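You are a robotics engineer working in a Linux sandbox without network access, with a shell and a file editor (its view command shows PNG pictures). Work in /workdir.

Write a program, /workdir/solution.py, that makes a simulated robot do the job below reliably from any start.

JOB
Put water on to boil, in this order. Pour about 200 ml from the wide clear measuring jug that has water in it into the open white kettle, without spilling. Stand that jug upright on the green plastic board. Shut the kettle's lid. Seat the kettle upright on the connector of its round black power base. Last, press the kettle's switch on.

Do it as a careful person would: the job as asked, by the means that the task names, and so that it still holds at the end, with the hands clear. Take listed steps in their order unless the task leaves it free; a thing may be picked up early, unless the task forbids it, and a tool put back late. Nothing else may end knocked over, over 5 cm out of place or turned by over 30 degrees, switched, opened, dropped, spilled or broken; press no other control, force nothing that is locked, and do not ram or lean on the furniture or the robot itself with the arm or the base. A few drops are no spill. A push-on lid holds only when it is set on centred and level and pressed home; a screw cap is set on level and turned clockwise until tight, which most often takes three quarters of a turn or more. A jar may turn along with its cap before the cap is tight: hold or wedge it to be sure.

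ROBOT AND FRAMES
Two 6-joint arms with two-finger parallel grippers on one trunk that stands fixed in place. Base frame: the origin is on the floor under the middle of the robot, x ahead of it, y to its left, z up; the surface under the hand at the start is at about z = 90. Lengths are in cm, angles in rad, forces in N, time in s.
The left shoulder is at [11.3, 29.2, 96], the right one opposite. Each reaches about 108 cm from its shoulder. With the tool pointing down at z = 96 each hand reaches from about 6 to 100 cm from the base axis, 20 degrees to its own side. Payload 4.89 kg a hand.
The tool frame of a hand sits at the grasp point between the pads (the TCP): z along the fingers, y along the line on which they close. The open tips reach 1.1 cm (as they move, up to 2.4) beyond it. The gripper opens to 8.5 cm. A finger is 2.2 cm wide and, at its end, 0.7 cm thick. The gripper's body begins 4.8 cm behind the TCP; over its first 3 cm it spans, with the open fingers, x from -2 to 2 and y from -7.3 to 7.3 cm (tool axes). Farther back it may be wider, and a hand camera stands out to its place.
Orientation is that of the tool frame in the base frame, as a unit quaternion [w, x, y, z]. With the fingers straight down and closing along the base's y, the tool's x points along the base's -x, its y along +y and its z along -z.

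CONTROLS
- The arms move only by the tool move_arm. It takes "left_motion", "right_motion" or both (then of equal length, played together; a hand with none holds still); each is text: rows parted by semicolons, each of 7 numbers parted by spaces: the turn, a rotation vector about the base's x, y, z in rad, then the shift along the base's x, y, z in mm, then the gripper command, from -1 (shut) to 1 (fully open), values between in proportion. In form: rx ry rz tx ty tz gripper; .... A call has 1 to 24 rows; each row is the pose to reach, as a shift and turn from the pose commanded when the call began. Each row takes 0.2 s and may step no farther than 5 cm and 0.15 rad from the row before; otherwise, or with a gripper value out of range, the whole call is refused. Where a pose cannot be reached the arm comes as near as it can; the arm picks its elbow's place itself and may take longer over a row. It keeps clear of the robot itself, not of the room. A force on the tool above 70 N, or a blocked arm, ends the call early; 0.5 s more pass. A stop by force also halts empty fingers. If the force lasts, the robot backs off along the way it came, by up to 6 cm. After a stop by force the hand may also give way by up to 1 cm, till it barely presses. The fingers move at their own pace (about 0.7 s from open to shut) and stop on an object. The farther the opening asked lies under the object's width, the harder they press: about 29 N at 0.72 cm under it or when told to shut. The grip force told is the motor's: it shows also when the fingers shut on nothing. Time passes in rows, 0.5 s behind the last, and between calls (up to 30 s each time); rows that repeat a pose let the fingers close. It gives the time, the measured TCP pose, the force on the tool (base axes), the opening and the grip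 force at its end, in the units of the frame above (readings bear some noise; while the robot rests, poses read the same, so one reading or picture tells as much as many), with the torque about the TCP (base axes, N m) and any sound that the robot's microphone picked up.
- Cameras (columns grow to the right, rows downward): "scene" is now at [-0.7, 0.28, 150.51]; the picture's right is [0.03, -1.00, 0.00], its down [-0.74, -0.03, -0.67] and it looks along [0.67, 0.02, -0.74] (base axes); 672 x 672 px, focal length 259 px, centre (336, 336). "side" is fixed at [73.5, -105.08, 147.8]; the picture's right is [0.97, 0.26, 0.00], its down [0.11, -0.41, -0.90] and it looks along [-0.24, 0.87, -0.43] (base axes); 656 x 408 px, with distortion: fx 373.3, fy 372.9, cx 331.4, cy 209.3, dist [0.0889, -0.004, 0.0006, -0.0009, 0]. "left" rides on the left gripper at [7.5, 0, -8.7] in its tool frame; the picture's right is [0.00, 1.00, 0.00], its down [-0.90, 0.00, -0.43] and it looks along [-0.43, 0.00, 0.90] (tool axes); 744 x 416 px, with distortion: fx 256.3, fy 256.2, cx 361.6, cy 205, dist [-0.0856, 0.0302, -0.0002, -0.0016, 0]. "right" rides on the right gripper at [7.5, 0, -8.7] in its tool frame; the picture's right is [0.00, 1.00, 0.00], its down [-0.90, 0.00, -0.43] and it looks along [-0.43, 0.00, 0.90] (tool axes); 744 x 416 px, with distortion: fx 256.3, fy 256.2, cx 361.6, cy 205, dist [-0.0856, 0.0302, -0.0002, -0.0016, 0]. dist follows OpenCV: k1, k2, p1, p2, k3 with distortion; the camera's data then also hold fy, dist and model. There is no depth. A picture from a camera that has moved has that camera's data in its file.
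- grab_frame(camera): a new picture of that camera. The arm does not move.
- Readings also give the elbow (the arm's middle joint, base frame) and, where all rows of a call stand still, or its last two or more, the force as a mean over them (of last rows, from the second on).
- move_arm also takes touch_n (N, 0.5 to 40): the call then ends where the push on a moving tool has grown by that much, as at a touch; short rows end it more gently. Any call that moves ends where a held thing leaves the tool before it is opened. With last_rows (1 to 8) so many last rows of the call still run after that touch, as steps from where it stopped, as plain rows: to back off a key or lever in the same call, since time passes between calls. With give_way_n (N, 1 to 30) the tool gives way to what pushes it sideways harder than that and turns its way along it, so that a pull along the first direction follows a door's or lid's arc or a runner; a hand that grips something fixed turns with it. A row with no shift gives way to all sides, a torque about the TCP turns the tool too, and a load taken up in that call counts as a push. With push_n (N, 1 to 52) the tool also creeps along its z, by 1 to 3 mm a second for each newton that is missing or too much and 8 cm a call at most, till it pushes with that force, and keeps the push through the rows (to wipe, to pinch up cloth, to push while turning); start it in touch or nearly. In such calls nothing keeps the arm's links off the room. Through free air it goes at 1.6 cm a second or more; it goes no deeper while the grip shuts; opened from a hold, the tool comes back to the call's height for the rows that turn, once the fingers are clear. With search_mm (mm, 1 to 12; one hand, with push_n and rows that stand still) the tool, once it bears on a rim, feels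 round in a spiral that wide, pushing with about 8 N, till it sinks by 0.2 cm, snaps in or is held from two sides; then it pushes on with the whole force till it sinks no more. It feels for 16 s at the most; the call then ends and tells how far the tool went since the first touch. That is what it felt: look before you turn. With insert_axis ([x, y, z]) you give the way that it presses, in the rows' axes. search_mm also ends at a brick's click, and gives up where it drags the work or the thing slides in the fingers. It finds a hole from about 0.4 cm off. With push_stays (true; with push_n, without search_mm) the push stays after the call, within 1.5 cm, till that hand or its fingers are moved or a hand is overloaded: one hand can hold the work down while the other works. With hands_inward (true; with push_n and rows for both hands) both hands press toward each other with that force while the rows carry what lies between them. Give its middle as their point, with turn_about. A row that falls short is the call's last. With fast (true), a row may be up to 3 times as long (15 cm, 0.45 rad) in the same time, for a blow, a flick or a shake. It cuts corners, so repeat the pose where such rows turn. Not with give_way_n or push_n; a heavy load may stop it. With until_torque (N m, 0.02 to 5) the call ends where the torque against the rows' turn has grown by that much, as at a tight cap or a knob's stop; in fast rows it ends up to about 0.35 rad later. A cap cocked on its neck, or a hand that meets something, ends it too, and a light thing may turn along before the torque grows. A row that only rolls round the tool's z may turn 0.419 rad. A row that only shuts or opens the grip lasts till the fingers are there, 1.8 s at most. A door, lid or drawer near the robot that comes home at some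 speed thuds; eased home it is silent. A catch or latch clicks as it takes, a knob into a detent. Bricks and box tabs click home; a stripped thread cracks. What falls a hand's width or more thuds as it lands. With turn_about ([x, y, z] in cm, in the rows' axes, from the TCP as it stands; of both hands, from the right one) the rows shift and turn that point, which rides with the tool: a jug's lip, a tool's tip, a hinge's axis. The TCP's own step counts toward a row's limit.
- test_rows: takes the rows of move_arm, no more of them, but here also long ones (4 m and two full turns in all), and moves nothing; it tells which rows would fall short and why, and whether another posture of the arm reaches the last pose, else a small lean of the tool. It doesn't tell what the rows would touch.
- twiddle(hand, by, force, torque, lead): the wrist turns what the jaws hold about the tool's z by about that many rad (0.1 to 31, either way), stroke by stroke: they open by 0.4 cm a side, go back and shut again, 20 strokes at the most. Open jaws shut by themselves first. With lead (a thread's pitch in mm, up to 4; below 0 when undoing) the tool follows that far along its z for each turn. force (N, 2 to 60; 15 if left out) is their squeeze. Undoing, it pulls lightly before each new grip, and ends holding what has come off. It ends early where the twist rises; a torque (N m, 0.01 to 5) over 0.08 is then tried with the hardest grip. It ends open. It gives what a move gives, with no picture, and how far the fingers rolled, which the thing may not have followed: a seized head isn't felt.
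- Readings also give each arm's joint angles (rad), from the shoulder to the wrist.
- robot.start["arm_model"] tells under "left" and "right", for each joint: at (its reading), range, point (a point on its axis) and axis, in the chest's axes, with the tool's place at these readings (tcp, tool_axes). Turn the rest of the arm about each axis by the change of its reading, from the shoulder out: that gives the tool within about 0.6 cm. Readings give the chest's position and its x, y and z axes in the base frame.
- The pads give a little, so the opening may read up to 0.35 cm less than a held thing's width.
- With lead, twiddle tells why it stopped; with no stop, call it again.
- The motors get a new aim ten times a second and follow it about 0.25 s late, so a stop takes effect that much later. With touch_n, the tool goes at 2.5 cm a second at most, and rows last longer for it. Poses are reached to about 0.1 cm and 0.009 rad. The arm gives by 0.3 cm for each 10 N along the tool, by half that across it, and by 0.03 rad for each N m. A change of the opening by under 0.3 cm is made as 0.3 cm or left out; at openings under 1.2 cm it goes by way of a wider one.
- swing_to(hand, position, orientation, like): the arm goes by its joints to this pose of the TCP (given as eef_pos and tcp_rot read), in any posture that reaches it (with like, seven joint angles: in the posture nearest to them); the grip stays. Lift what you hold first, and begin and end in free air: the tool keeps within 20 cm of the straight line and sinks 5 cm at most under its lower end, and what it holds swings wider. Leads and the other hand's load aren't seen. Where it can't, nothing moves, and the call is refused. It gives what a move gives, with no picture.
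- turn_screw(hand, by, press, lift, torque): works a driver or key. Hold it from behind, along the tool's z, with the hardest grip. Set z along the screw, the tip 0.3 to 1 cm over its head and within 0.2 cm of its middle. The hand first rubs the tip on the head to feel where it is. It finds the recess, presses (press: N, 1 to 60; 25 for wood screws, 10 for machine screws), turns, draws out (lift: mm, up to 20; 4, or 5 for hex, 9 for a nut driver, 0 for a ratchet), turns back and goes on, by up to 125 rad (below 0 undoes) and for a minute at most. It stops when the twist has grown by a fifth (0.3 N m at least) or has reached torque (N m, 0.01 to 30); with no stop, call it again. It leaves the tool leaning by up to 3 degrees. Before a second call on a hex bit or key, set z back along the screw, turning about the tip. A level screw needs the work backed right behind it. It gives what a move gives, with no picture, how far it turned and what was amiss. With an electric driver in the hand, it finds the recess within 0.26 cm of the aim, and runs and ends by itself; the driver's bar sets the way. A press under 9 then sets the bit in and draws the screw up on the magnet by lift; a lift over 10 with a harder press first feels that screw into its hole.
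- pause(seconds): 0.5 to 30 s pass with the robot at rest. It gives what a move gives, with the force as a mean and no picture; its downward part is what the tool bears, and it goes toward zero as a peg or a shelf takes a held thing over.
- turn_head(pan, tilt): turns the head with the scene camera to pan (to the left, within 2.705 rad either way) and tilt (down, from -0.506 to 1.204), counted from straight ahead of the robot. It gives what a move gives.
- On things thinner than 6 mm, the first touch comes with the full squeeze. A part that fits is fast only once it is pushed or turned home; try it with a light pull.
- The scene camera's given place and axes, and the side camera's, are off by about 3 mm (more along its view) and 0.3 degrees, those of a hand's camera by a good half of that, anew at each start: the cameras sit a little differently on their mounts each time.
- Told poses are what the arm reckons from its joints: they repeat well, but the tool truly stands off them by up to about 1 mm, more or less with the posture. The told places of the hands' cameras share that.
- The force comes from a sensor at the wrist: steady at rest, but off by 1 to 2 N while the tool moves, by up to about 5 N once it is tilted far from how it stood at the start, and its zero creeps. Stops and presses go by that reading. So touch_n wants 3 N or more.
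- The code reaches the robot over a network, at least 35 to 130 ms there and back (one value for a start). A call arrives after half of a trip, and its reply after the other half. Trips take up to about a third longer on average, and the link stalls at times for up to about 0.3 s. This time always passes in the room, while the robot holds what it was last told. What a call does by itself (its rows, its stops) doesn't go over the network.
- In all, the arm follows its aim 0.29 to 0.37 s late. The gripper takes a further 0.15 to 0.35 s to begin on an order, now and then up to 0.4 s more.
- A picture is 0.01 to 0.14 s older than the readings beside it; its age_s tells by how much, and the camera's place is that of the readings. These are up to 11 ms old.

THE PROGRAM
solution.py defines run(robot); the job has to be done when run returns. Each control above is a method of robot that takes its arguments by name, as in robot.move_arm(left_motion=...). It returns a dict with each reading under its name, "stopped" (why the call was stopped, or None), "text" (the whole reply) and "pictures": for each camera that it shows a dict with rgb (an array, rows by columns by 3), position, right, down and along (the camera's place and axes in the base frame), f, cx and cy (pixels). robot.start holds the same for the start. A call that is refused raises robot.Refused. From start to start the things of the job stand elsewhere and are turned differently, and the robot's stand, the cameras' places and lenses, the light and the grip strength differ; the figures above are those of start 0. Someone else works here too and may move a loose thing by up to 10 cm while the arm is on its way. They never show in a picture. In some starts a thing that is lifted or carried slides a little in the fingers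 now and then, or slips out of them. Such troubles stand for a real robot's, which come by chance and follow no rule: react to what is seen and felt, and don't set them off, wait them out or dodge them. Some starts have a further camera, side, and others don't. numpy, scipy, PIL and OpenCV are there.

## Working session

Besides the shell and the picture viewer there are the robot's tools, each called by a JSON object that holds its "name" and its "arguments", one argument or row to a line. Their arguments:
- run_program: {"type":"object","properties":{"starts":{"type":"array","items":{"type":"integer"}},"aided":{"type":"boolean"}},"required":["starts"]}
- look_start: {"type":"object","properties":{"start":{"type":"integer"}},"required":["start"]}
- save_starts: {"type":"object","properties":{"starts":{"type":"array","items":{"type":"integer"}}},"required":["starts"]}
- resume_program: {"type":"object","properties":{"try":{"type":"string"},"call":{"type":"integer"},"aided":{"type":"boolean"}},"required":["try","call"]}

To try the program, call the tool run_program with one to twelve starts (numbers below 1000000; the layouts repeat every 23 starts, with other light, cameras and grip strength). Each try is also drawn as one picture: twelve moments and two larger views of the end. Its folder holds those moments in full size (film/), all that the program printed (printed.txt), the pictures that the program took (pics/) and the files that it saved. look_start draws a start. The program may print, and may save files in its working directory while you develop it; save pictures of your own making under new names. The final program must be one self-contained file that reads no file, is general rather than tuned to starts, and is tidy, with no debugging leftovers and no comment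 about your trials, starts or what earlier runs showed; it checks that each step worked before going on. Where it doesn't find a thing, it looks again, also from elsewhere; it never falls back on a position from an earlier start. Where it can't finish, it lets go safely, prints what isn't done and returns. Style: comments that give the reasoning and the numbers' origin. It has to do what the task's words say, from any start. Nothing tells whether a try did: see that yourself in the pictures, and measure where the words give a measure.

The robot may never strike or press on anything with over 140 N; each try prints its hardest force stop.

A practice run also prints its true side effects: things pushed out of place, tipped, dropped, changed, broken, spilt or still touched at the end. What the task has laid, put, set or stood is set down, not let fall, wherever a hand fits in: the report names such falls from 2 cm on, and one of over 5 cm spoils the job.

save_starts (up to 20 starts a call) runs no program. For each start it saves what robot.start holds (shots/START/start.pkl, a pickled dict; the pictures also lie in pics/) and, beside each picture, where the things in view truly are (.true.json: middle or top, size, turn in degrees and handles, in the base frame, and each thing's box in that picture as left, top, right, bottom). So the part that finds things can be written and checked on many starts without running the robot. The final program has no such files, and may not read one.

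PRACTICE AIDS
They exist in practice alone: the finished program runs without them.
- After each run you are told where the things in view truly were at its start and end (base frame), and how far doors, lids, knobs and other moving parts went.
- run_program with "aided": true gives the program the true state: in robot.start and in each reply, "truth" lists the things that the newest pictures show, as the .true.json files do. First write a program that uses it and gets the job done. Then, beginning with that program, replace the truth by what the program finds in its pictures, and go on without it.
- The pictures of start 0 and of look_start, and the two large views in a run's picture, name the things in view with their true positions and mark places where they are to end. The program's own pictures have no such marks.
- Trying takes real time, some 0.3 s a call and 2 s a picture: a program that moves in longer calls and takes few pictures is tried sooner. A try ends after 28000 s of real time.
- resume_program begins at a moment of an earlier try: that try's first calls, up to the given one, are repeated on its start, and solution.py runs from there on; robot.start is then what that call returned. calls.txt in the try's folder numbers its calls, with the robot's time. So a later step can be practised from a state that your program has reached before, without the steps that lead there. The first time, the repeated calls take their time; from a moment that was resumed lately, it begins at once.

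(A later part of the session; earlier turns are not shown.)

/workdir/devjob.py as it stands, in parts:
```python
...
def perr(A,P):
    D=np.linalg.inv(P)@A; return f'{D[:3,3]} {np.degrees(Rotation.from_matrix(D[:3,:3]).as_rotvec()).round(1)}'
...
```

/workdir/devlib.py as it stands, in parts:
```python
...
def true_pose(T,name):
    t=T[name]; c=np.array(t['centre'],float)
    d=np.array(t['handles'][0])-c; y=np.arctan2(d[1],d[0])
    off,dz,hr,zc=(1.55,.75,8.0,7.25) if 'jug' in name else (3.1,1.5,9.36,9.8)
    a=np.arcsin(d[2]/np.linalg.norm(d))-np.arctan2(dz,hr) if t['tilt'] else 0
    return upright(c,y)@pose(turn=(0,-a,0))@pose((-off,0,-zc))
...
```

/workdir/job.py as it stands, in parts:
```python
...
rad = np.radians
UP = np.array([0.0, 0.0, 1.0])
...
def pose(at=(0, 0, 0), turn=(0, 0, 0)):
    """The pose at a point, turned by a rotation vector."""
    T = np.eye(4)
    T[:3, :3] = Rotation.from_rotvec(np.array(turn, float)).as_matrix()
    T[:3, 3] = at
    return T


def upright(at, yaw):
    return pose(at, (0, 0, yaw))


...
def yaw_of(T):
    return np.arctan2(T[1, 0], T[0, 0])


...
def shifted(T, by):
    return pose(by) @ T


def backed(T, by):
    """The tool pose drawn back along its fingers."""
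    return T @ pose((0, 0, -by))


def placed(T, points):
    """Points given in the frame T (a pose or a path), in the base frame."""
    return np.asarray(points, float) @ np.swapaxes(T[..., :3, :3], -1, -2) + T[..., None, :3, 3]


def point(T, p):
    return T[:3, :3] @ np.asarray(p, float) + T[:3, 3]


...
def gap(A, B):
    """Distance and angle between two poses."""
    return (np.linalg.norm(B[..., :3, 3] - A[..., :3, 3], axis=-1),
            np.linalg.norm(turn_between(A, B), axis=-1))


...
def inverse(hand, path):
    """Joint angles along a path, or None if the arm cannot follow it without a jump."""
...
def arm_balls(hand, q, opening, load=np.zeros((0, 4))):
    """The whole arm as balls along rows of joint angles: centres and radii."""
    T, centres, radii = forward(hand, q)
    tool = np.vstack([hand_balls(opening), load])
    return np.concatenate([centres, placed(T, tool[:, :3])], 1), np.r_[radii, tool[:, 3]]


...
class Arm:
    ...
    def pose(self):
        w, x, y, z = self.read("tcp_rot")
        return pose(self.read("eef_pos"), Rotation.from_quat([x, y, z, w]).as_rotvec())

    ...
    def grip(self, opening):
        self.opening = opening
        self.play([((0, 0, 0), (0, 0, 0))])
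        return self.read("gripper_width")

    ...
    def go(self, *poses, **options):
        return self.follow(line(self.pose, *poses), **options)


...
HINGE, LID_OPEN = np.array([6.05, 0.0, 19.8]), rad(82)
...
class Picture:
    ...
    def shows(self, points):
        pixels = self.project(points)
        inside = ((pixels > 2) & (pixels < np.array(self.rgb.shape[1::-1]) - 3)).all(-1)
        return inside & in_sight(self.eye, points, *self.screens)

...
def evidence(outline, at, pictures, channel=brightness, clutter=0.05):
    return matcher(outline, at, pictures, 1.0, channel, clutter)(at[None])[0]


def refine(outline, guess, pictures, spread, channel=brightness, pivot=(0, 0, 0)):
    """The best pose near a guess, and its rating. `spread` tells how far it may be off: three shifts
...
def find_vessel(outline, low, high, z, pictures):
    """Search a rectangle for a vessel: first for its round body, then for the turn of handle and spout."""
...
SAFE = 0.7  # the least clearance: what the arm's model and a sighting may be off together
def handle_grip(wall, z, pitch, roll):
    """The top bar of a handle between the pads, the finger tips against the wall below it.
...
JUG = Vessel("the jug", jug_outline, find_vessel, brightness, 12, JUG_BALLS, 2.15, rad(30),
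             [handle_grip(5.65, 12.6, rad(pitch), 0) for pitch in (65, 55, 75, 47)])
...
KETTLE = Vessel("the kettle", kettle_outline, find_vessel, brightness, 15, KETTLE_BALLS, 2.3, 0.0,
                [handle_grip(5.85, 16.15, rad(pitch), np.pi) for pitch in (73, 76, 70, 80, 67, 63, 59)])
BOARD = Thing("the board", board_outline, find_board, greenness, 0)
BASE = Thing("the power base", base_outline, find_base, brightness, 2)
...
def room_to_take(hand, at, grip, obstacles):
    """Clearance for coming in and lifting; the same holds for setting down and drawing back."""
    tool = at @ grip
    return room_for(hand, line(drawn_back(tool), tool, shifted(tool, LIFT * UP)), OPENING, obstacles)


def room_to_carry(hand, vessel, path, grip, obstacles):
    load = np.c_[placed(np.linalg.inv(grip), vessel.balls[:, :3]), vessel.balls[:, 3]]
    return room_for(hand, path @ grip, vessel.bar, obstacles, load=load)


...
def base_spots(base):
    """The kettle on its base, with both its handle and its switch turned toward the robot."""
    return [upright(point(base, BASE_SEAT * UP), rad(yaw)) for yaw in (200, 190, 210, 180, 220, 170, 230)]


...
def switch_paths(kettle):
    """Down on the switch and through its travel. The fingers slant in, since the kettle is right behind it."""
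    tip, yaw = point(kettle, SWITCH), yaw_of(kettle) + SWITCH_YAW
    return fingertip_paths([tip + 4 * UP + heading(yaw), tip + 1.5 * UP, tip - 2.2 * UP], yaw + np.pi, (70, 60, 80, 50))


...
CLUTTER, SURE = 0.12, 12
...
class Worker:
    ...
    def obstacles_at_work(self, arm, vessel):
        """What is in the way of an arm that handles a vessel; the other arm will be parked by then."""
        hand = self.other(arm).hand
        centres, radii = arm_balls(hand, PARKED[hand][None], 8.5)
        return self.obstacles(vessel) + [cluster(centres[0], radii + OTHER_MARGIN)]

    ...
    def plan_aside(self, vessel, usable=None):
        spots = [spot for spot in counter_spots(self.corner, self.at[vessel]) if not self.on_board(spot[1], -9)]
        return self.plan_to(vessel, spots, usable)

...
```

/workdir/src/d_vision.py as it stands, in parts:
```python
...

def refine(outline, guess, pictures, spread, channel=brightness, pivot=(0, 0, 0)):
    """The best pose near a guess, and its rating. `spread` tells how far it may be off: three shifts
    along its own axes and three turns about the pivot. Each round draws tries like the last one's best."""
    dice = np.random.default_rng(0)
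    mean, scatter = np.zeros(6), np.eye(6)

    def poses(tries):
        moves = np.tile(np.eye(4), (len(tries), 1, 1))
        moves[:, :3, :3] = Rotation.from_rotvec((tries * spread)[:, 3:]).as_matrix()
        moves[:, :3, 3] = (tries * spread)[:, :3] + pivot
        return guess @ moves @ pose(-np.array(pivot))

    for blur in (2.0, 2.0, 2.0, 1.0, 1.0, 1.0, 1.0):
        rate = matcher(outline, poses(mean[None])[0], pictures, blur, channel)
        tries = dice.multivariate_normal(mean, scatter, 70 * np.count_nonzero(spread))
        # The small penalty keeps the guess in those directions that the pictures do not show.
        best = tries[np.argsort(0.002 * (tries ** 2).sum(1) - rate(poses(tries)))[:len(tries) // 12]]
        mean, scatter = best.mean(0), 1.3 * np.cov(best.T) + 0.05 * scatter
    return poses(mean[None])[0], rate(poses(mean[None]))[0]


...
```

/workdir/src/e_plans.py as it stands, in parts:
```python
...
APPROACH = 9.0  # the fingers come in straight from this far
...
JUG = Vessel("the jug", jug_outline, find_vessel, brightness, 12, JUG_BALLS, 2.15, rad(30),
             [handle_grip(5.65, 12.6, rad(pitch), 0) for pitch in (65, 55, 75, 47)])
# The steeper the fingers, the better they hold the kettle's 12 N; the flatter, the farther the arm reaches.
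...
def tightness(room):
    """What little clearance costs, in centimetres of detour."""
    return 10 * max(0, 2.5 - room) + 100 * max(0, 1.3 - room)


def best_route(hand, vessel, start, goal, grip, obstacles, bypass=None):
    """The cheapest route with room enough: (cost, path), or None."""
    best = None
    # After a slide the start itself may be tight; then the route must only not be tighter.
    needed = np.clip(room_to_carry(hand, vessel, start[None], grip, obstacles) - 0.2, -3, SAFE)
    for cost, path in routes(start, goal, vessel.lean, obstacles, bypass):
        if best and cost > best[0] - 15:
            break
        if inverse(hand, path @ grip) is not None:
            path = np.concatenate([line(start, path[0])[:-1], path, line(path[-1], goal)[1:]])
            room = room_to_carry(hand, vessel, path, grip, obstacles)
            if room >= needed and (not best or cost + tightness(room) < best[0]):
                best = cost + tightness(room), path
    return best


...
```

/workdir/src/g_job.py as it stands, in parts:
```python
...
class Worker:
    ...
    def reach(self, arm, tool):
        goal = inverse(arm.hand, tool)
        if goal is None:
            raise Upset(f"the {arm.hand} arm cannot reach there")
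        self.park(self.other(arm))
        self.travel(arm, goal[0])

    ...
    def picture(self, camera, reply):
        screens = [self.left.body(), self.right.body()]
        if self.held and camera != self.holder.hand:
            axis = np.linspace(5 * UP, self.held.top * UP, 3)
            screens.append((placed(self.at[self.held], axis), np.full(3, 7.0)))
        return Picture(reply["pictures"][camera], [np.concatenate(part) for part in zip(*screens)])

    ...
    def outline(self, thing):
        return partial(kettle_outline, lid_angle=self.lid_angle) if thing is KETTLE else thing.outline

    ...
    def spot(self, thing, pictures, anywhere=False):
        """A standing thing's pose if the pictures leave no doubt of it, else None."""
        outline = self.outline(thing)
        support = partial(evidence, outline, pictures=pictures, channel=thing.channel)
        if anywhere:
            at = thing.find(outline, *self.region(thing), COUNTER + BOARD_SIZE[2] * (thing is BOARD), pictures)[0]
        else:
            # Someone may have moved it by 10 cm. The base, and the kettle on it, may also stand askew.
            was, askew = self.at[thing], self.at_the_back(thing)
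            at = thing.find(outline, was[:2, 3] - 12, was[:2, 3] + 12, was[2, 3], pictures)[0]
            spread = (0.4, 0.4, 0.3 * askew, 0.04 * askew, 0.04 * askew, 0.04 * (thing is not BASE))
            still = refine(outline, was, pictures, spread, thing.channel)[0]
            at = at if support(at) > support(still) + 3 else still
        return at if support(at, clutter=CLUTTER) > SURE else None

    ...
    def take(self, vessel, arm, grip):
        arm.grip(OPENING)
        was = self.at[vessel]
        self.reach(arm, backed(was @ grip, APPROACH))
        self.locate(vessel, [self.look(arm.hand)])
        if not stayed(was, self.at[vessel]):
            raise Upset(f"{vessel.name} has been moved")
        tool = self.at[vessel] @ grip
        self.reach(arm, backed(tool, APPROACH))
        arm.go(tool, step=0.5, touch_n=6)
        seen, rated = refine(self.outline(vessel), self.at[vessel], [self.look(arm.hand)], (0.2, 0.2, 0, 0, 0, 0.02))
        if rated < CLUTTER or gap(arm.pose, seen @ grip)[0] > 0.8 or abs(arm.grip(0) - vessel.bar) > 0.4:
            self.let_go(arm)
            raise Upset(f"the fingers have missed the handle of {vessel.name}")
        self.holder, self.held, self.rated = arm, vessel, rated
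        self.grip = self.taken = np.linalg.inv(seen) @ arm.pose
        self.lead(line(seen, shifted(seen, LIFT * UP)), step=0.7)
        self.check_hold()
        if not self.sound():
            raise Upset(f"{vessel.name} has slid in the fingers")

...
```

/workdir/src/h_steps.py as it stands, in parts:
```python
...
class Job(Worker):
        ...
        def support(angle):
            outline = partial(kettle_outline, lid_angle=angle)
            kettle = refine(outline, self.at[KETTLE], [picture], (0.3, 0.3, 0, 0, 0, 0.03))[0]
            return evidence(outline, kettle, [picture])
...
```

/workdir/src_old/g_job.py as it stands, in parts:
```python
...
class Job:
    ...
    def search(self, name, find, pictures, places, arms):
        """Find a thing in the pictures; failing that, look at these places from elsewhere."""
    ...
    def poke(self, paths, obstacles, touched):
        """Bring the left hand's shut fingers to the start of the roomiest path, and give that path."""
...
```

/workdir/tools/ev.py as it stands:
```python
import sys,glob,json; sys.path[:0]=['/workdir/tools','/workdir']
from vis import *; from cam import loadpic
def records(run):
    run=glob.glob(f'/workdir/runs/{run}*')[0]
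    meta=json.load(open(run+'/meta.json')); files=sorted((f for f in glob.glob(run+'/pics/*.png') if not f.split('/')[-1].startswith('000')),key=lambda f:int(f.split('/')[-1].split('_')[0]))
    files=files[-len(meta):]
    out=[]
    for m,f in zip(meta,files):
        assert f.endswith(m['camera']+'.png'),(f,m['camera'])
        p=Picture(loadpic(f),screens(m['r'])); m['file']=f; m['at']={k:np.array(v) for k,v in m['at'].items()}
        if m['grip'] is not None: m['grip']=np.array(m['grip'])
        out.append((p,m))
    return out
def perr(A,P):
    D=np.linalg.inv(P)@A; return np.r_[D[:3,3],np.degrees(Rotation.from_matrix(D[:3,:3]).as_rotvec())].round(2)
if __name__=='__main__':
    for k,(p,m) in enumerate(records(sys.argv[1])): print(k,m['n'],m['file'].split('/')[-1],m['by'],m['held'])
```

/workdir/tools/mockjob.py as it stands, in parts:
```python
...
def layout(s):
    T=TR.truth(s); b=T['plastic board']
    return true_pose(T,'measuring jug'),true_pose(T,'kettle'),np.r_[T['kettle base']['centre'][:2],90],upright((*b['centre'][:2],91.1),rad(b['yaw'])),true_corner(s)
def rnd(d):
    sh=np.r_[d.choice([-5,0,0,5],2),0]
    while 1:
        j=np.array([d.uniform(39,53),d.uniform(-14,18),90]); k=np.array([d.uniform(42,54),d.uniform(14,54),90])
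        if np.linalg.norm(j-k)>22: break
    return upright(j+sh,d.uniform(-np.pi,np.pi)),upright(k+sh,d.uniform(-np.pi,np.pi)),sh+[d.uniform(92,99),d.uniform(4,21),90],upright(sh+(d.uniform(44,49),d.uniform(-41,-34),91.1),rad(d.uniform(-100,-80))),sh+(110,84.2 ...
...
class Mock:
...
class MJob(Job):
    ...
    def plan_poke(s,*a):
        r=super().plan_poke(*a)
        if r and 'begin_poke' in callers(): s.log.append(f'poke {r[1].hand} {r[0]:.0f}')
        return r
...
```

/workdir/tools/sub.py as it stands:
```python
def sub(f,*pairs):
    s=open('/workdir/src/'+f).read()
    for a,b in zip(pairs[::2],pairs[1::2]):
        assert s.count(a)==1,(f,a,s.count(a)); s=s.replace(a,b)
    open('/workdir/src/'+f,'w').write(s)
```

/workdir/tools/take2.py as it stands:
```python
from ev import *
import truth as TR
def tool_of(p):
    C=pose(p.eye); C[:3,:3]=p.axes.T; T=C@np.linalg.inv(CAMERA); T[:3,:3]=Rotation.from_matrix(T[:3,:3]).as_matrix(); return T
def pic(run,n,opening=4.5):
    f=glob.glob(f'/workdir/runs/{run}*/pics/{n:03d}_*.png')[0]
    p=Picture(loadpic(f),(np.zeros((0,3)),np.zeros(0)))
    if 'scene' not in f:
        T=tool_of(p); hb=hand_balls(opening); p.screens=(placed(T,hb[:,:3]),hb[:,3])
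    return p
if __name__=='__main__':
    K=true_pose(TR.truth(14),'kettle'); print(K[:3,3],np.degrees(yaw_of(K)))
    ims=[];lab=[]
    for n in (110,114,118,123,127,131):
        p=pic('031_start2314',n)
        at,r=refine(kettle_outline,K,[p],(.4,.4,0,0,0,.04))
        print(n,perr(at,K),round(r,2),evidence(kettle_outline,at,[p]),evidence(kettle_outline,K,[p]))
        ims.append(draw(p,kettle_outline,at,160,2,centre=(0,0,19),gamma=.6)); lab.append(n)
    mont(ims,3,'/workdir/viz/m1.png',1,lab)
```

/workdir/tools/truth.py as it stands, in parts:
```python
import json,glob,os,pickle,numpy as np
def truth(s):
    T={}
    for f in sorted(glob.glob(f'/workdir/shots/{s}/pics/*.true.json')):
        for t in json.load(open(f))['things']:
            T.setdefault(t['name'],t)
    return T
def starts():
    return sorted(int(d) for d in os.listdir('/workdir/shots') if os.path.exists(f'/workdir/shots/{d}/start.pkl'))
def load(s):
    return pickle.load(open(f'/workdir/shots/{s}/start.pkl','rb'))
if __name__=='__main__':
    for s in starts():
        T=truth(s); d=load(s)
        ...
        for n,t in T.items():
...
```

View /workdir/viz/m1.png

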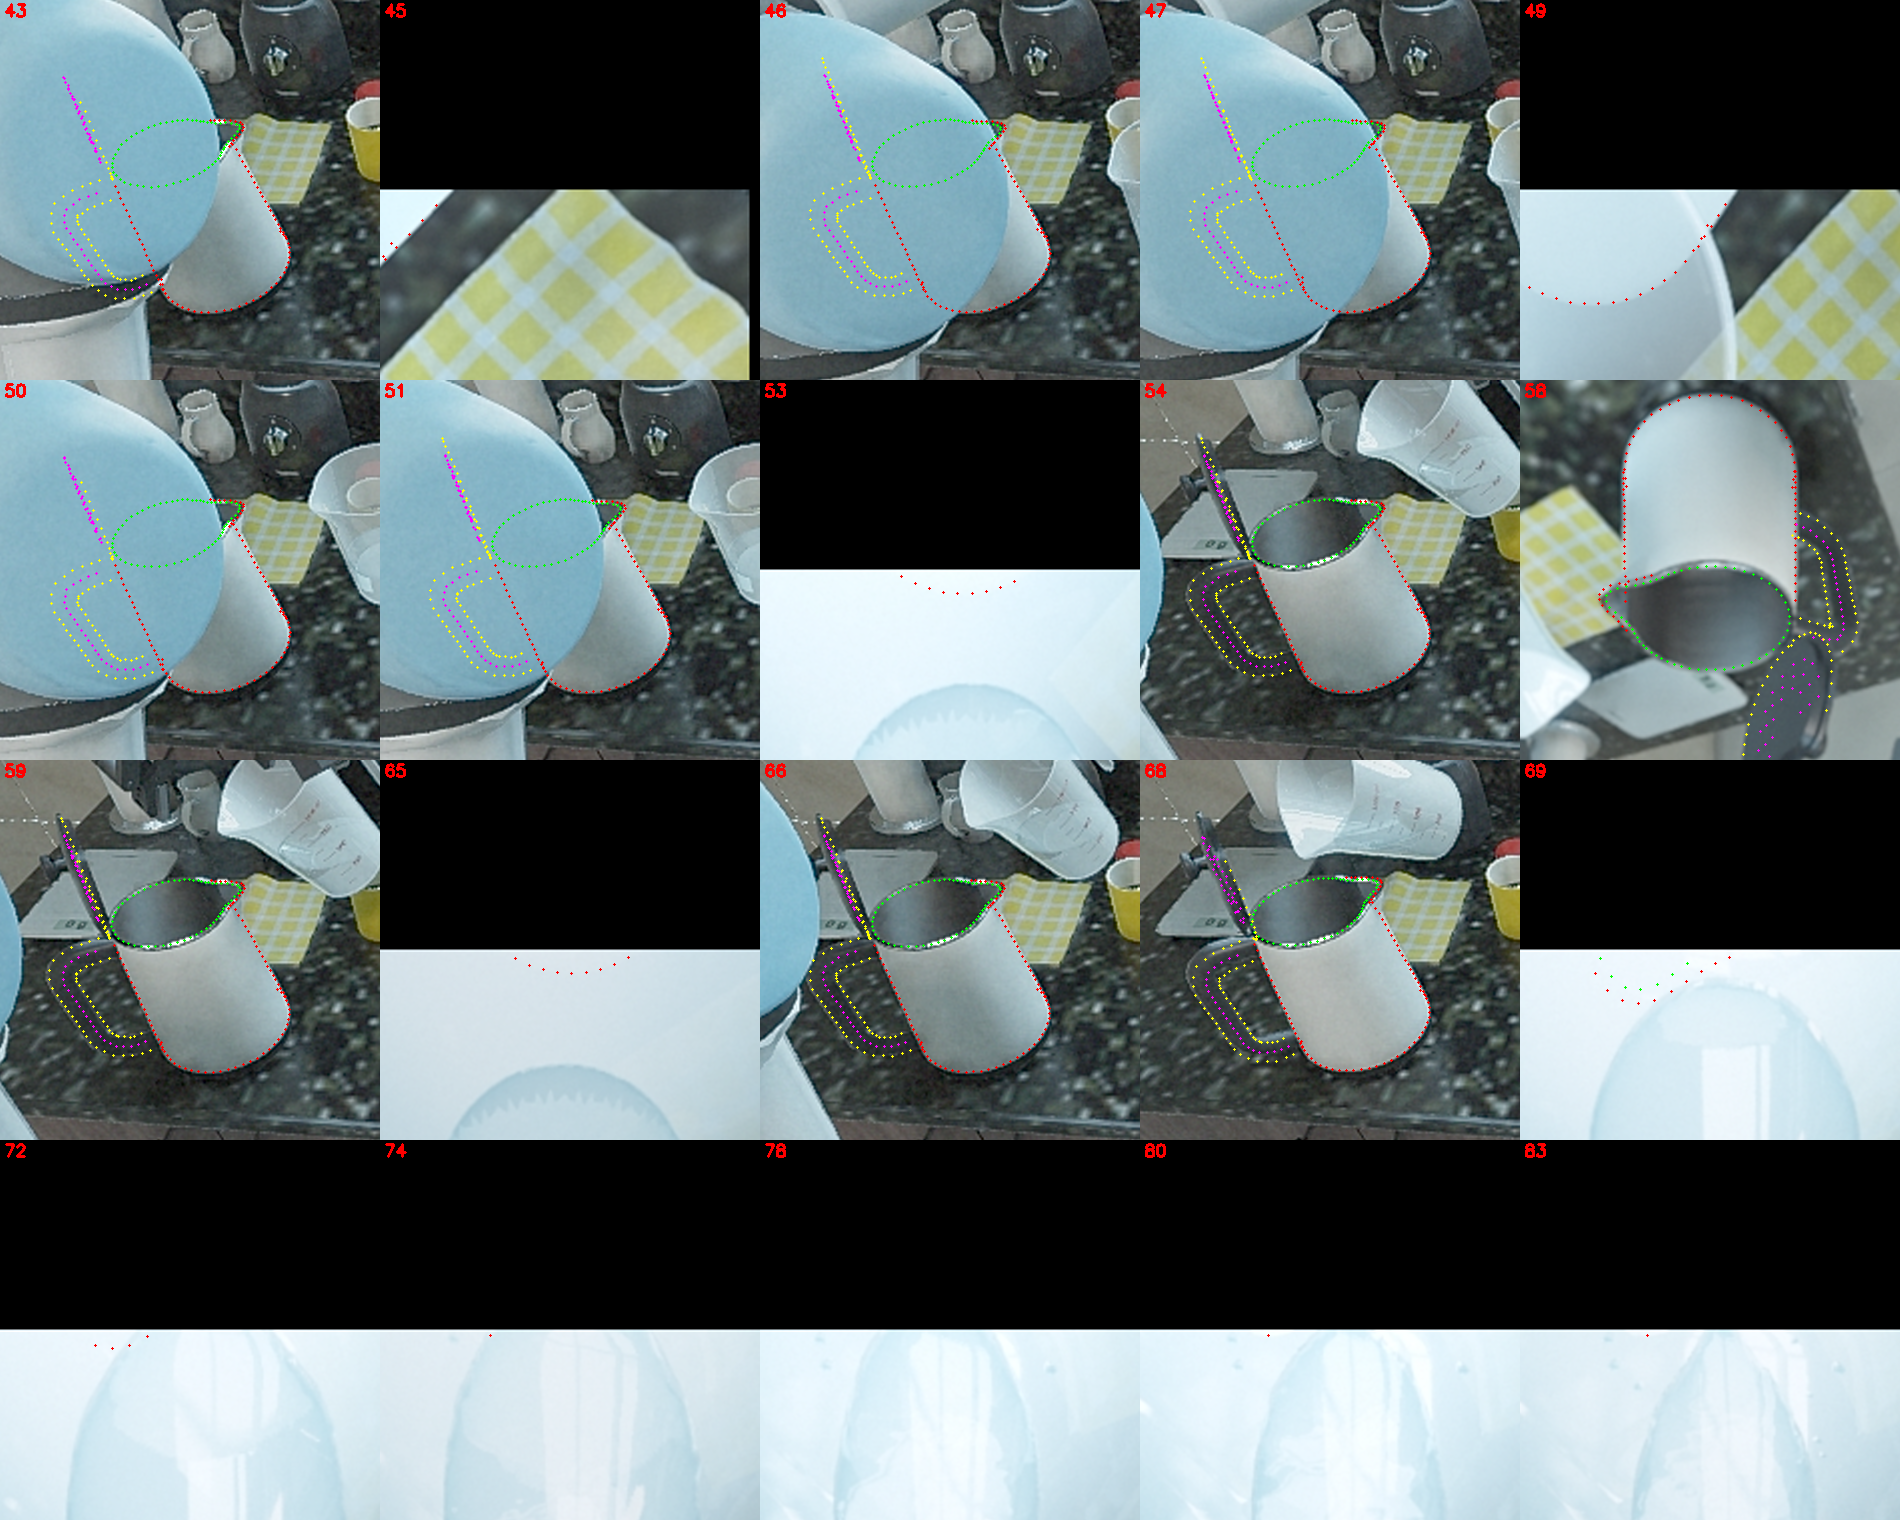

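```bash
cd /workdir; cat > /tmp/y.py <<'EOF'
import sys; sys.path[:0]=['/workdir/tools','/workdir']
from take2 import *
K=true_pose(TR.truth(22),'kettle'); ol=partial(kettle_outline,lid_angle=LID_OPEN)
for a,b in ((42,43),(45,46),(45,47),(49,50),(49,51),(53,54)):
    h=pic('031_start2322',a); s=pic('031_start2322',b); T=tool_of(h); q=inverse('left',T)
    c,r=arm_balls('left',q,2.15); J=T@np.linalg.inv(JUG.grips[0])
    h.screens=(c[0],r); s.screens=(np.vstack([c[0],placed(J,np.linspace(5*UP,12*UP,3))]),np.r_[r,7,7,7])
    for P in ([s,h],[s]):
        at=find_vessel(ol,K[:2,3]-12,K[:2,3]+12,90,P)[0]; st=refine(ol,K,P,(.4,.4,0,0,0,.04))[0]
        def share(T): 
            return [round(p.shows(placed(T,ol(point(np.linalg.inv(T),p.eye))[:,:3])).mean(),2) for p in P]
        print(a,b,len(P),perr(at,K)[[0,1,5]],[round(evidence(ol,x,P,clutter=c),1) for c in (.05,CLUTTER) for x in (at,st)],share(at),share(st))
EOF
OMP_NUM_THREADS=1 python /tmp/y.py
cat > /tmp/z.py <<'EOF'
import sys; sys.path[:0]=['/workdir/tools','/workdir']
from take2 import *
import re
for f in sorted(glob.glob('/workdir/runs/02[679]*/log.txt')):
    for l in open(f):
        m=re.search(r'spot (\w+) (\S+) (\d) .* err \[(.*)\] \[(.*)\] ev (\d+)',l)
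        if m:
            e=np.array(m[4].split(),float); a=np.array(m[5].split(),float)
            if abs(a[2])>5 or np.hypot(*e[:2])>1 or int(m[6])<18: print(f.split('/')[-2],l.strip()[:170])
EOF
python /tmp/z.py
```

```text
42 43 2 [-0.15  0.47  4.52] [np.float64(35.6), np.float64(35.0), np.float64(27.1), np.float64(26.6)] [np.float64(0.34), np.float64(0.22)] [np.float64(0.34), np.float64(0.22)]
42 43 1 [ 0.   -0.46  1.2 ] [np.float64(23.1), np.float64(23.2), np.float64(17.5), np.float64(17.7)] [np.float64(0.33)] [np.float64(0.31)]
45 46 2 [ 0.06  0.18 43.98] [np.float64(22.7), np.float64(19.1), np.float64(16.6), np.float64(12.5)] [np.float64(0.28), np.float64(0.1)] [np.float64(0.26), np.float64(0.13)]
45 46 1 [ 0.   -0.45 46.95] [np.float64(21.0), np.float64(16.7), np.float64(16.7), np.float64(11.9)] [np.float64(0.28)] [np.float64(0.26)]
45 47 2 [ 0.06  0.22 32.56] [np.float64(22.3), np.float64(19.3), np.float64(16.2), np.float64(12.7)] [np.float64(0.28), np.float64(0.1)] [np.float64(0.26), np.float64(0.13)]
45 47 1 [ 0.01 -0.46 47.06] [np.float64(20.8), np.float64(16.8), np.float64(16.6), np.float64(11.9)] [np.float64(0.28)] [np.float64(0.26)]
49 50 2 [ 0.01 -0.35  3.46] [np.float64(24.4), np.float64(24.2), np.float64(17.1), np.float64(16.8)] [np.float64(0.33), np.float64(0.13)] [np.float64(0.33), np.float64(0.13)]
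49 50 1 [-0.01 -0.48 -1.29] [np.float64(22.9), np.float64(23.0), np.float64(17.2), np.float64(17.3)] [np.float64(0.32)] [np.float64(0.32)]
49 51 2 [ 0.04 -0.35  0.98] [np.float64(23.0), np.float64(22.7), np.float64(15.6), np.float64(15.3)] [np.float64(0.33), np.float64(0.13)] [np.float64(0.33), np.float64(0.13)]
49 51 1 [-0.02 -0.43 -0.6 ] [np.float64(21.9), np.float64(21.8), np.float64(16.2), np.float64(16.2)] [np.float64(0.32)] [np.float64(0.32)]
53 54 2 [ 0.09 -0.45 -7.  ] [np.float64(37.0), np.float64(36.6), np.float64(23.5), np.float64(23.2)] [np.float64(1.0), np.float64(0.04)] [np.float64(1.0), np.float64(0.04)]
53 54 1 [ 0.09 -0.45 -7.04] [np.float64(36.8), np.float64(36.4), np.float64(24.0), np.float64(23.6)] [np.float64(1.0)] [np.float64(1.0)]
027_start60 [29] t=77.9   spot kettle carry/watch 2 [49.2 22.8 90. ] y-5 t0.0 err [-0.15  0.05  0.  ] [ 0.   0.  -0.1] ev 14
027_start60 [89] t=208.3   spot kettle take/locate 1 [49.4 22.9 90. ] y-5 t0.0 err [0.09 0.17 0.  ] [ 0.  0. -0.] ev 15
027_start60 [108] t=241.8   spot kettle look_closely/locate 2 [50.2 23.1 90. ] y-153 t0.0 err [-0.26 -0.08  0.  ] [  -0.    -0.  -123.5] ev 34
027_start60 [139] t=312.3   spot kettle press_switch/begin_poke 1 [103.4  17.7  91.8] y-169 t0.2 err [-0.21  0.02  0.25] [0.1 0.1 0.7] ev 17
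027_start61 [7] t=65.5   spot jug take/locate 1 [43.2 -8.4 90. ] y-79 t0.0 err [ 0.28 -0.25  0.05] [ 0.   0.  -0.2] ev 14
027_start61 [22] t=111.1   spot jug lower/locate 1 [46.2 -8.8 90. ] y-120 t0.0 err [ 0.39 -0.07  0.05] [ 0.   0.  -1.1] ev 15
027_start61 [28] t=144.3   spot jug take/locate 1 [46.2 -8.8 90. ] y-120 t0.0 err [ 0.43 -0.06  0.05] [ 0.   0.  -1.1] ev 17
027_start61 [147] t=435.2   spot jug lower/locate 1 [ 49.  -41.1  91.1] y62 t0.0 err [ 0.06 -0.33  0.05] [0.  0.  1.2] ev 16
027_start61 [153] t=449.0   spot kettle shut_lid/begin_poke 1 [44.2 34.6 90. ] y-84 t0.0 err [ 0.35 -0.3   0.  ] [0.  0.  0.7] ev 12
027_start61 [193] t=538.9   spot kettle press_switch/begin_poke 1 [92.1  6.  91.3] y-179 t0.4 err [ 0.12  0.39 -0.31] [-0.4  0.1  0.8] ev 15
027_start63 [33] t=125.5   spot kettle carry/watch 2 [45.1 23.1 90. ] y-122 t0.0 err [ 0.59 -0.15  0.  ] [0.  0.  0.7] ev 15
027_start63 [132] t=342.9   spot kettle press_switch/begin_poke 1 [90.8  7.6 91.7] y-158 t0.4 err [-0.16 -0.03  0.09] [-0.3 -0.2  2.5] ev 15
027_start64 [26] t=72.3   spot kettle carry/watch 2 [42.5 22.8 90. ] y0 t0.0 err [0.21 0.61 0.  ] [ 0.   0.  -1.1] ev 15
027_start64 [40] t=113.7   spot kettle tip_out/watch 2 [42.5 22.6 90. ] y0 t0.0 err [0.21 0.41 0.  ] [ 0.   0.  -1.1] ev 12
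027_start64 [132] t=330.2   spot kettle take/locate 1 [42.5 22.2 90. ] y-3 t0.0 err [ 0.15 -0.04  0.  ] [ 0.   0.  -4.4] ev 15
027_start64 [145] t=354.6   spot kettle lower/locate 1 [46.1 22.2 90. ] y-32 t0.0 err [0.15 0.03 0.  ] [ 0.   0.  -3.8] ev 14
027_start66 [85] t=203.9   spot jug lower/locate 1 [ 49.4 -30.6  91.1] y44 t0.0 err [ 0.6  -0.15  0.05] [ 0.   0.  -0.7] ev 15
027_start67 [164] t=428.0   spot kettle press_switch/begin_poke 1 [96.4 21.2 91.5] y-149 t0.5 err [-0.05  0.18 -0.11] [-0.1  0.5  1. ] ev 13
027_start68 [33] t=101.3   spot kettle carry/watch 2 [47.6 38.4 90. ] y128 t0.0 err [-0.32  0.19  0.  ] [ 0.   0.  -0.7] ev 17
027_start68 [39] t=113.3   spot kettle carry/watch 2 [48.3 38.3 90. ] y121 t0.0 err [-0.85 -0.28  0.  ] [ 0.   0.  -7.5] ev 31
027_start68 [42] t=119.8   spot kettle tip_out/watch 2 [48.4 38.4 90. ] y119 t0.0 err [-0.84 -0.42  0.  ] [ 0.   0.  -9.3] ev 27
027_start68 [79] t=199.2   spot jug lower/locate 1 [ 49.  -35.7  91.1] y136 t0.0 err [0.02 0.04 0.05] [0. 0. 2.] ev 15
027_start68 [104] t=262.0   spot kettle take/locate 1 [47.7 38.6 90. ] y128 t0.0 err [-0.26 -0.02  0.  ] [ 0.   0.  -0.2] ev 15
027_start68 [126] t=309.3   spot kettle press_switch/begin_poke 1 [97.2 11.3 91.4] y-168 t0.1 err [-0.21  0.13 -0.16] [0.  0.1 1.9] ev 17
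027_start70 [75] t=189.9   spot kettle shut_lid/begin_poke 1 [47.8 21.3 90. ] y94 t0.0 err [-0.26  0.09  0.  ] [ 0.   0.  -0.1] ev 15
027_start71 [153] t=432.1   spot kettle press_switch/begin_poke 1 [93.7  4.4 91.4] y-169 t1.0 err [-0.05 -0.17 -0.23] [-0.4  0.9  0.7] ev 17
027_start74 [47] t=150.7   spot kettle carry/watch 2 [43.9 25.4 90. ] y-35 t0.0 err [-0.18  0.07  0.  ] [0.  0.  0.7] ev 15
027_start82 [84] t=236.9   spot kettle shut_lid/begin_poke 1 [42.5 20.4 90. ] y-99 t0.0 err [ 0.12 -0.11  0.  ] [ 0.   0.  -0.4] ev 14
```

```bash
cd /workdir; cat build.sh; cat tools/sub.py; cat > /tmp/y.py <<'EOF'
import sys; sys.path[:0]=['/workdir/tools','/workdir']
from mockjob import *
for n,v in ((132,KETTLE),(138,KETTLE),(155,JUG)):
    l=rnd(np.random.default_rng(n)); m=Mock(0); j=m.job=MJob(m); j.log=[]
    j.true={JUG:l[0],KETTLE:l[1],BASE:pose(l[2]),BOARD:l[3]}; j.corner=l[4]; j.at=dict(j.true)
    if v is KETTLE: j.at[JUG]=upright(l[3][:3,3],2.); j.lid_angle=0.
    at=j.at[v]; print(n,'corner',l[4],'rel',(at[:3,3]-l[4]).round(1),np.degrees(yaw_of(at)).round())
    for arm in (j.left,j.right):
        obs=j.obstacles_at_work(arm,v)
        for roll in (0,np.pi):
            o=[]
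            for pitch in (47,55,59,63,67,70,73,76,80,84,88):
                g=handle_grip(5.85,16.15,rad(pitch),roll) if v is KETTLE else handle_grip(5.65,12.6,rad(pitch),roll)
                r=[room_to_take(arm.hand,at@upright(0,rad(t)),g,obs) for t in (-4,4)]
                w=''
                if -90<min(r)<SAFE: w=np.argmin([room_to_take(arm.hand,at,g,[b]) for b in obs]+[room_to_take(arm.hand,at,g,[])-.01])
                o.append(f'{pitch}:{min(r):.1f}({w})')
            print(' ',arm.hand,round(roll),*o)
EOF
OMP_NUM_THREADS=1 python /tmp/y.py; python - <<'EOF'
import sys; sys.path[:0]=['/workdir/tools','/workdir']
from mockjob import *
for s in [s for s in TR.starts() if s<23 or s==28]:
    l=layout(s); print(s,l[4][:2],*[((x[:2,3]-l[4][:2]).round(),round(np.degrees(yaw_of(x)))) for x in (l[0],l[1],l[3])],(l[2]-l[4])[:2].round())
EOF
```

```text
#!/bin/bash
cd /workdir; cat src/[a-z]_*.py > job.py
def sub(f,*pairs):
    s=open('/workdir/src/'+f).read()
    for a,b in zip(pairs[::2],pairs[1::2]):
        assert s.count(a)==1,(f,a,s.count(a)); s=s.replace(a,b)
    open('/workdir/src/'+f,'w').write(s)
132 corner [115.   79.2  90. ] rel [-57.4 -36.8   0. ] 14.0
  left 0 47:-99.0() 55:-99.0() 59:-0.8(9) 63:-2.0(9) 67:-2.4(9) 70:-1.1(9) 73:-1.1(10) 76:-0.4(10) 80:1.6() 84:3.9() 88:4.3()
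  left 3 47:-99.0() 55:-99.0() 59:-99.0() 63:-99.0() 67:-99.0() 70:-99.0() 73:-99.0() 76:-99.0() 80:-99.0() 84:-99.0() 88:-99.0()
  right 0 47:-99.0() 55:-99.0() 59:-99.0() 63:-99.0() 67:-99.0() 70:-99.0() 73:-99.0() 76:-99.0() 80:-99.0() 84:-99.0() 88:-99.0()
  right 3 47:-99.0() 55:-99.0() 59:-99.0() 63:-99.0() 67:-99.0() 70:-99.0() 73:-99.0() 76:-99.0() 80:-99.0() 84:-99.0() 88:-99.0()
138 corner [110.   84.2  90. ] rel [-56.7 -35.7   0. ] 54.0
  left 0 47:3.7() 55:1.8() 59:1.9() 63:2.6() 67:2.0() 70:2.2() 73:2.9() 76:3.9() 80:4.4() 84:4.4() 88:4.4()
  left 3 47:3.7() 55:1.8() 59:1.9() 63:2.6() 67:2.0() 70:2.2() 73:2.9() 76:3.9() 80:4.4() 84:4.4() 88:4.4()
  right 0 47:-99.0() 55:-99.0() 59:-99.0() 63:-99.0() 67:-99.0() 70:-99.0() 73:-99.0() 76:-99.0() 80:-99.0() 84:-99.0() 88:-99.0()
  right 3 47:-99.0() 55:-99.0() 59:-99.0() 63:-99.0() 67:-99.0() 70:-99.0() 73:-99.0() 76:-99.0() 80:-99.0() 84:-99.0() 88:-99.0()
155 corner [105.   84.2  90. ] rel [-59.4 -86.6   0. ] 81.0
  left 0 47:-5.1(19) 55:-4.5(19) 59:-3.4(19) 63:-2.2(19) 67:-1.1(19) 70:-0.9(19) 73:-0.7(19) 76:-0.4(19) 80:0.1(19) 84:0.2(19) 88:0.3(19)
  left 3 47:-5.2(19) 55:-4.5(19) 59:-3.4(19) 63:-3.2(19) 67:-3.1(19) 70:-3.2(19) 73:-3.3(19) 76:-2.6(19) 80:-1.9(19) 84:-1.3(20) 88:-0.2(20)
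  right 0 47:-99.0() 55:-4.5(19) 59:-3.2(19) 63:-1.6(22) 67:-0.7(22) 70:-0.3(22) 73:0.1(22) 76:0.5(22) 80:1.1() 84:1.7() 88:2.4()
  right 3 47:-99.0() 55:-4.5(19) 59:-3.2(18) 63:-3.2(19) 67:-3.1(19) 70:-3.2(19) 73:-3.3(19) 76:-2.6(19) 80:-1.9(19) 84:-1.3(20) 88:-0.2(20)
0 [110.   84.2] (array([-71., -81.]), -85) (array([-62., -50.]), 110) (array([ -66., -121.]), -93) [-11. -66.]
1 [110.   84.2] (array([-68., -82.]), -33) (array([-62., -63.]), 94) (array([ -66., -118.]), -91) [-13. -72.]
2 [105.   84.2] (array([-64., -75.]), -150) (array([-60., -43.]), -97) (array([ -61., -120.]), -90) [-11. -80.]
3 [115.   89.2] (array([-66., -74.]), -66) (array([-69., -38.]), 67) (array([ -65., -118.]), -90) [-16. -78.]
4 [115.   79.2] (array([-64., -91.]), 174) (array([-65., -59.]), 100) (array([ -61., -120.]), -90) [-17. -75.]
6 [110.   89.2] (array([-68., -76.]), -18) (array([-61., -48.]), 179) (array([ -66., -119.]), -91) [-17. -78.]
9 [110.   84.2] (array([-62., -83.]), 164) (array([-66., -50.]), -84) (array([ -62., -125.]), -92) [-12. -77.]
10 [110.   84.2] (array([-64., -87.]), -17) (array([-64., -59.]), -134) (array([ -61., -120.]), -90) [-12. -70.]
11 [105.   79.2] (array([-65., -85.]), -38) (array([-62., -65.]), 166) (array([ -63., -120.]), -91) [-13. -76.]
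13 [110.   84.2] (array([-61., -89.]), 1) (array([-67., -64.]), -99) (array([ -61., -120.]), -90) [-12. -66.]
14 [115.   84.2] (array([-70., -84.]), -87) (array([-66., -61.]), -5) (array([ -65., -118.]), 99) [-12. -67.]
15 [110.   79.2] (array([-67., -87.]), -79) (array([-65., -44.]), -84) (array([ -61., -120.]), -90) [-18. -73.]
16 [110.   79.2] (array([-64., -93.]), 95) (array([-63., -55.]), -166) (array([ -64., -122.]), -83) [-15. -78.]
17 [105.   84.2] (array([-66., -91.]), 173) (array([-59., -61.]), -122) (array([ -61., -120.]), -90) [-14. -77.]
18 [110.   79.2] (array([-64., -87.]), -166) (array([-68., -57.]), 0) (array([ -61., -120.]), -90) [-14. -76.]
19 [110.   84.2] (array([-69., -84.]), 2) (array([-67., -38.]), 73) (array([ -61., -120.]), -90) [-15. -78.]
20 [110.   89.2] (array([-68., -74.]), 121) (array([-63., -50.]), 111) (array([ -61., -120.]), -90) [-12. -63.]
21 [110.   89.2] (array([-70., -92.]), 43) (array([-68., -46.]), -18) (array([ -66., -123.]), 90) [-14. -68.]
22 [110.   84.2] (array([-64., -85.]), 133) (array([-62., -45.]), 128) (array([ -61., -120.]), -90) [-13. -73.]
28 [110.   79.2] (array([-67., -94.]), 171) (array([-66., -54.]), -36) (array([ -64., -125.]), -92) [-11. -63.]
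```

```bash
cd /workdir; cat > /tmp/y.py <<'EOF'
import sys; sys.path[:0]=['/workdir/tools','/workdir']
from mockjob import *
for n,v in ((132,KETTLE),(138,KETTLE)):
    l=rnd(np.random.default_rng(n)); m=Mock(0); j=m.job=MJob(m); j.log=[]
    j.true={JUG:l[0],KETTLE:l[1],BASE:pose(l[2]),BOARD:l[3]}; j.corner=l[4]; j.at=dict(j.true)
    j.at[JUG]=upright(l[3][:3,3],2.); j.lid_angle=0.
    at=j.at[v]; print(n,'corner',l[4],'rel',(at[:3,3]-l[4]).round(1),np.degrees(yaw_of(at)).round(),'base',l[2]-l[4])
    spots = [(poke[0], a) for a in base_spots(j.at[BASE]) if (poke := j.plan_poke(switch_paths(a), a, [0.0]))]
    print([(round(c),round(np.degrees(yaw_of(a)))) for c,a in spots])
    arm=j.left; obs=j.obstacles_at_work(arm,v)
    for c,a in spots: print(round(np.degrees(yaw_of(a))),[round(room_to_take('left',a,g,obs),1) for g in KETTLE.grips],[round(room_to_take('right',a,g,j.obstacles_at_work(j.right,v)),1) for g in KETTLE.grips])
    for g in KETTLE.grips+[g@pose(turn=(0,0,np.pi)) for g in KETTLE.grips]:
        if room_to_take('left',at,g,obs)>SAFE:
            w=j.plan_aside(v)(arm,shifted(at,3*UP),g)
            print(round(np.degrees(np.arcsin(-g[2,2]))),np.sign(g[2,0]),round(room_to_carry('left',v,shifted(at,3*UP)[None],g,obs),1),w and (round(w[0]),w[1][:3,3],round(np.degrees(yaw_of(w[1])))))
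EOF
OMP_NUM_THREADS=1 python /tmp/y.py
```

```text
132 corner [115.   79.2  90. ] rel [-57.4 -36.8   0. ] 14.0 base [-11.42 -63.71   0.  ]
[(19, -160), (71, -170), (12, -150), (154, 180), (16, -140), (11, -130)]
-160 [-99, -99, -99, -99, -99, -99, -99] [-99, -99, -99, -99, -99, -99, -99]
-170 [-99, -99, -99, -99, -99, np.float64(2.4), np.float64(3.4)] [-99, -99, -99, -99, -99, -99, -99]
-150 [-99, -99, -99, -99, -99, -99, -99] [-99, -99, -99, -99, -99, -99, -99]
180 [-99, -99, -99, -99, -99, np.float64(-1.6), np.float64(-0.1)] [-99, -99, -99, -99, -99, -99, -99]
-140 [-99, -99, -99, -99, -99, -99, -99] [-99, -99, -99, -99, -99, -99, -99]
-130 [-99, -99, -99, -99, -99, -99, -99] [-99, -99, -99, -99, -99, -99, -99]
80 1.0 -3.1 None
138 corner [110.   84.2  90. ] rel [-56.7 -35.7   0. ] 54.0 base [-16.82 -78.83   0.  ]
[(14, -160), (7, -170), (75, -150), (6, 180), (144, -140), (9, 170)]
-160 [-99, -99, -99, -99, np.float64(4.5), np.float64(4.6), np.float64(4.5)] [-99, -99, np.float64(4.5), -99, np.float64(4.5), np.float64(4.6), np.float64(4.8)]
-170 [np.float64(1.4), -99, np.float64(2.9), -99, np.float64(4.6), np.float64(5.0), np.float64(4.8)] [-99, -99, -99, -99, np.float64(5.1), np.float64(5.1), np.float64(5.1)]
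-150 [-99, -99, -99, -99, -99, -99, np.float64(2.6)] [-99, -99, np.float64(2.6), -99, np.float64(2.6), np.float64(2.6), np.float64(2.6)]
180 [np.float64(0.9), -99, np.float64(2.7), -99, np.float64(4.4), np.float64(5.1), np.float64(5.0)] [-99, -99, -99, -99, -99, np.float64(5.0), np.float64(5.0)]
-140 [-99, -99, -99, -99, -99, -99, -99] [-99, -99, np.float64(0.7), -99, np.float64(0.5), np.float64(0.5), np.float64(0.4)]
170 [np.float64(1.1), np.float64(-0.7), np.float64(3.0), -99, np.float64(4.8), np.float64(5.2), np.float64(5.2)] [-99, -99, -99, -99, -99, -99, np.float64(4.6)]
73 -1.0 -3.8 None
76 -1.0 -3.8 None
70 -1.0 -3.8 None
80 -1.0 -3.8 None
67 -1.0 -3.8 None
63 -1.0 -3.8 None
59 -1.0 -3.8 None
73 1.0 -3.8 None
76 1.0 -3.8 None
70 1.0 -3.8 None
80 1.0 -3.8 None
67 1.0 -3.8 None
63 1.0 -3.8 None
59 1.0 -3.8 None
```

```bash
cd /workdir; cp -r src src_030; grep -n "def take\|def spot\|def best_route\|def evidence\|def seat_kettle\|^JUG = " src/*.py; cat > /tmp/e.py <<'EOF'
import sys; sys.path[:0]=['/workdir/tools']
from sub import sub
sub('g_job.py','''        tool = self.at[vessel] @ grip
        self.reach(arm, backed(tool, APPROACH))
        arm.go(tool, step=0.5, touch_n=6)
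''','''        if vessel is KETTLE and grip[2, 0] > 0:  # with the camera over the lid, the black handle hardly shows
            self.at[vessel] = upright(self.at[vessel][:3, 3], yaw_of(was))
        tool = self.at[vessel] @ grip
        self.reach(arm, backed(tool, APPROACH))
        arm.go(tool, step=0.5, touch_n=6)
        if gap(arm.pose, tool)[0] > 0.4:  # the tips have met the wall early, so it is nearer than it looked
            arm.go(shifted(tool, 0.4 * self.at[vessel][:3, 0]), step=0.2, touch_n=6)
''','''gap(arm.pose, seen @ grip)[0] > 0.8''','''gap(arm.pose, seen @ grip)[0] > 1.0''',
'''            at = at if support(at) > support(still) + 3 else still
''','''            # The less of it is in view, the more easily a wrong turn matches by chance.
            shown = max(share_shown(outline, at, picture) for picture in pictures)
            at = at if (support(at) - support(still)) * shown > 3 else still
''')
sub('d_vision.py','''def refine(outline''','''def share_shown(outline, at, picture):
    return picture.shows(placed(at, outline(point(np.linalg.inv(at), picture.eye))[:, :3])).mean()


def refine(outline''')
sub('e_plans.py','''    # After a slide the start itself may be tight; then the route must only not be tighter.
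    needed = np.clip(room_to_carry(hand, vessel, start[None], grip, obstacles) - 0.2, -3, SAFE)
''','''    room_along = partial(room_to_carry, hand, vessel, grip=grip, obstacles=obstacles)
    # The start itself may be tight; then the first hand's breadth of the route must only not be tighter.
    needed = min(room_along(start[None]) - 0.2, SAFE)
''','''            room = room_to_carry(hand, vessel, path, grip, obstacles)
            if room >= needed and (not best or cost + tightness(room) < best[0]):
                best = cost + tightness(room), path
''','''            away = np.argmax(np.r_[gap(start, path[:-1])[0] > 10, True])
            first, rest = room_along(path[:away + 1]), room_along(path[away:])
            cost += tightness(min(first, rest))
            if first >= needed and rest >= SAFE and (not best or cost < best[0]):
                best = cost, path
''','''(65, 55, 75, 47)''','''(65, 55, 75, 47, 84)''')
EOF
python /tmp/e.py; ./build.sh; grep -n "def look_at_base" -A32 src/h_steps.py; cat tools/maps2.py | head -30
```

```text
src/d_vision.py:211:def evidence(outline, at, pictures, channel=brightness, clutter=0.05):
src/e_plans.py:37:JUG = Vessel("the jug", jug_outline, find_vessel, brightness, 12, JUG_BALLS, 2.15, rad(30),
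src/e_plans.py:140:def best_route(hand, vessel, start, goal, grip, obstacles, bypass=None):
src/g_job.py:109:    def spot(self, thing, pictures, anywhere=False):
src/g_job.py:192:    def take(self, vessel, arm, grip):
src/h_steps.py:172:    def seat_kettle(self):
162:    def look_at_base(self):
163-        """Look from where the hand will seat the kettle: so the errors of its camera and its arm cancel."""
164-        spots = base_spots(self.at[BASE])
165-        for arm, grip, spot in itertools.product((self.left, self.right), KETTLE.grips, spots):
166-            if room_to_take(arm.hand, spot, grip, self.obstacles_at_work(arm, None)) > 2:
167-                arm.grip(OPENING)
168-                self.reach(arm, shifted(spot @ grip, LIFT * UP))
169-                self.locate(BASE, [self.look(arm.hand)])
170-                return
171-
172-    def seat_kettle(self):
173-        if BASE not in self.at:
174-            if self.held or self.at_the_back(KETTLE):  # it has been badly seated, and hides the base
175-                self.set_down(*self.fetch(KETTLE, self.plan_aside(KETTLE)))
176-            self.locate(BASE, [])
177-            self.look_at_base()
178-        # The kettle has to be turned so that a finger can get at its switch afterwards.
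179-        spots = [(poke[0], at) for at in base_spots(self.at[BASE])
180-                 if (poke := self.plan_poke(switch_paths(at), at, [0.0]))]
181-        spots = [spot for spot in spots if spot[0] < cheapest(spots)[0] + 60]
182-        goal, route = self.fetch(KETTLE, self.plan_to(KETTLE, spots))
183-        self.carry(route)
184-        base = self.at.pop(BASE)  # if this fails, the base is in doubt and is looked for anew
185-        self.lower(goal)
186-        # The dish leaves the foot 0.6 cm of play, and a cord that lies in it tilts the kettle by some degrees.
187-        if not within(goal, self.at[KETTLE], 1.6, 10):
188-            raise Upset("the kettle does not sit in the middle of its base")
189-        self.at[BASE] = base
190-
191-    def press_switch(self):
192-        """The switch clicks as it goes down. Off the connector it does not stay, and clicks again."""
193-        if BASE not in self.at:
194-            self.attempt(self.seat_kettle)
import sys; sys.path[:0]=['/workdir/tools','/workdir']
from maps import *
names='Cmtpbwudnnh'+'KLSHW'
names=['C','m','t','p','b','w','u','a','d','n','h','K']
def why2(hand,path,obs):
    w=why(hand,path,obs)
    if w!='o': return w
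    q=inverse(hand,path); c,r=arm_balls(hand,q,2.5)
    return names[int(np.argmin([clearance([o],c[:,4:],r[4:]) for o in obs]))]
if __name__=='__main__':
  yaws=np.arange(-180,180,10)
  print(' '*26+''.join({-180:'W',-90:'S',0:'E',90:'N'}.get(y,' ') for y in yaws))
  hand='left'
  for pitch,roll in ((45,0),(55,0),(65,0),(75,0)):
    for k in ((42,15),(50,20),(42,35),(50,35),(45,52)):
        K=upright((*k,90),0); g=jug_grip(rad(pitch),rad(roll))
        print(f'{hand:5} pour {pitch} {roll:3} {str(k):9}',''.join(why2(hand,pour_path(K,rad(y),rad(np.arange(36,85,6)),rad(50))@g,room+kettle_obstacles(K,True)[:1]) for y in yaws))
  for hand in ('left',):
   for pitch,roll in ((45,0),(55,0),(65,0),(75,0)):
    for k in ((40,-12),(50,-12),(40,14),(50,14),(48,-30)):
        g=jug_grip(rad(pitch),rad(roll)); 
        print(f'{hand:5} take {pitch} {roll:3} {str(k):9}',''.join(why2(hand,line(backed(upright((*k,90),rad(y))@g,9),upright((*k,90),rad(y))@g),room) for y in yaws))
  K=upright((45,30,90),0)
  for off in range(0,120,10):
    P=pour_path(K,np.pi+rad(off),rad(np.arange(36,85,6)),rad(50)); 
    print(off,[round(load_clearance(JUG_BALLS,P,[o]),1) for o in kettle_obstacles(K,True)])
```

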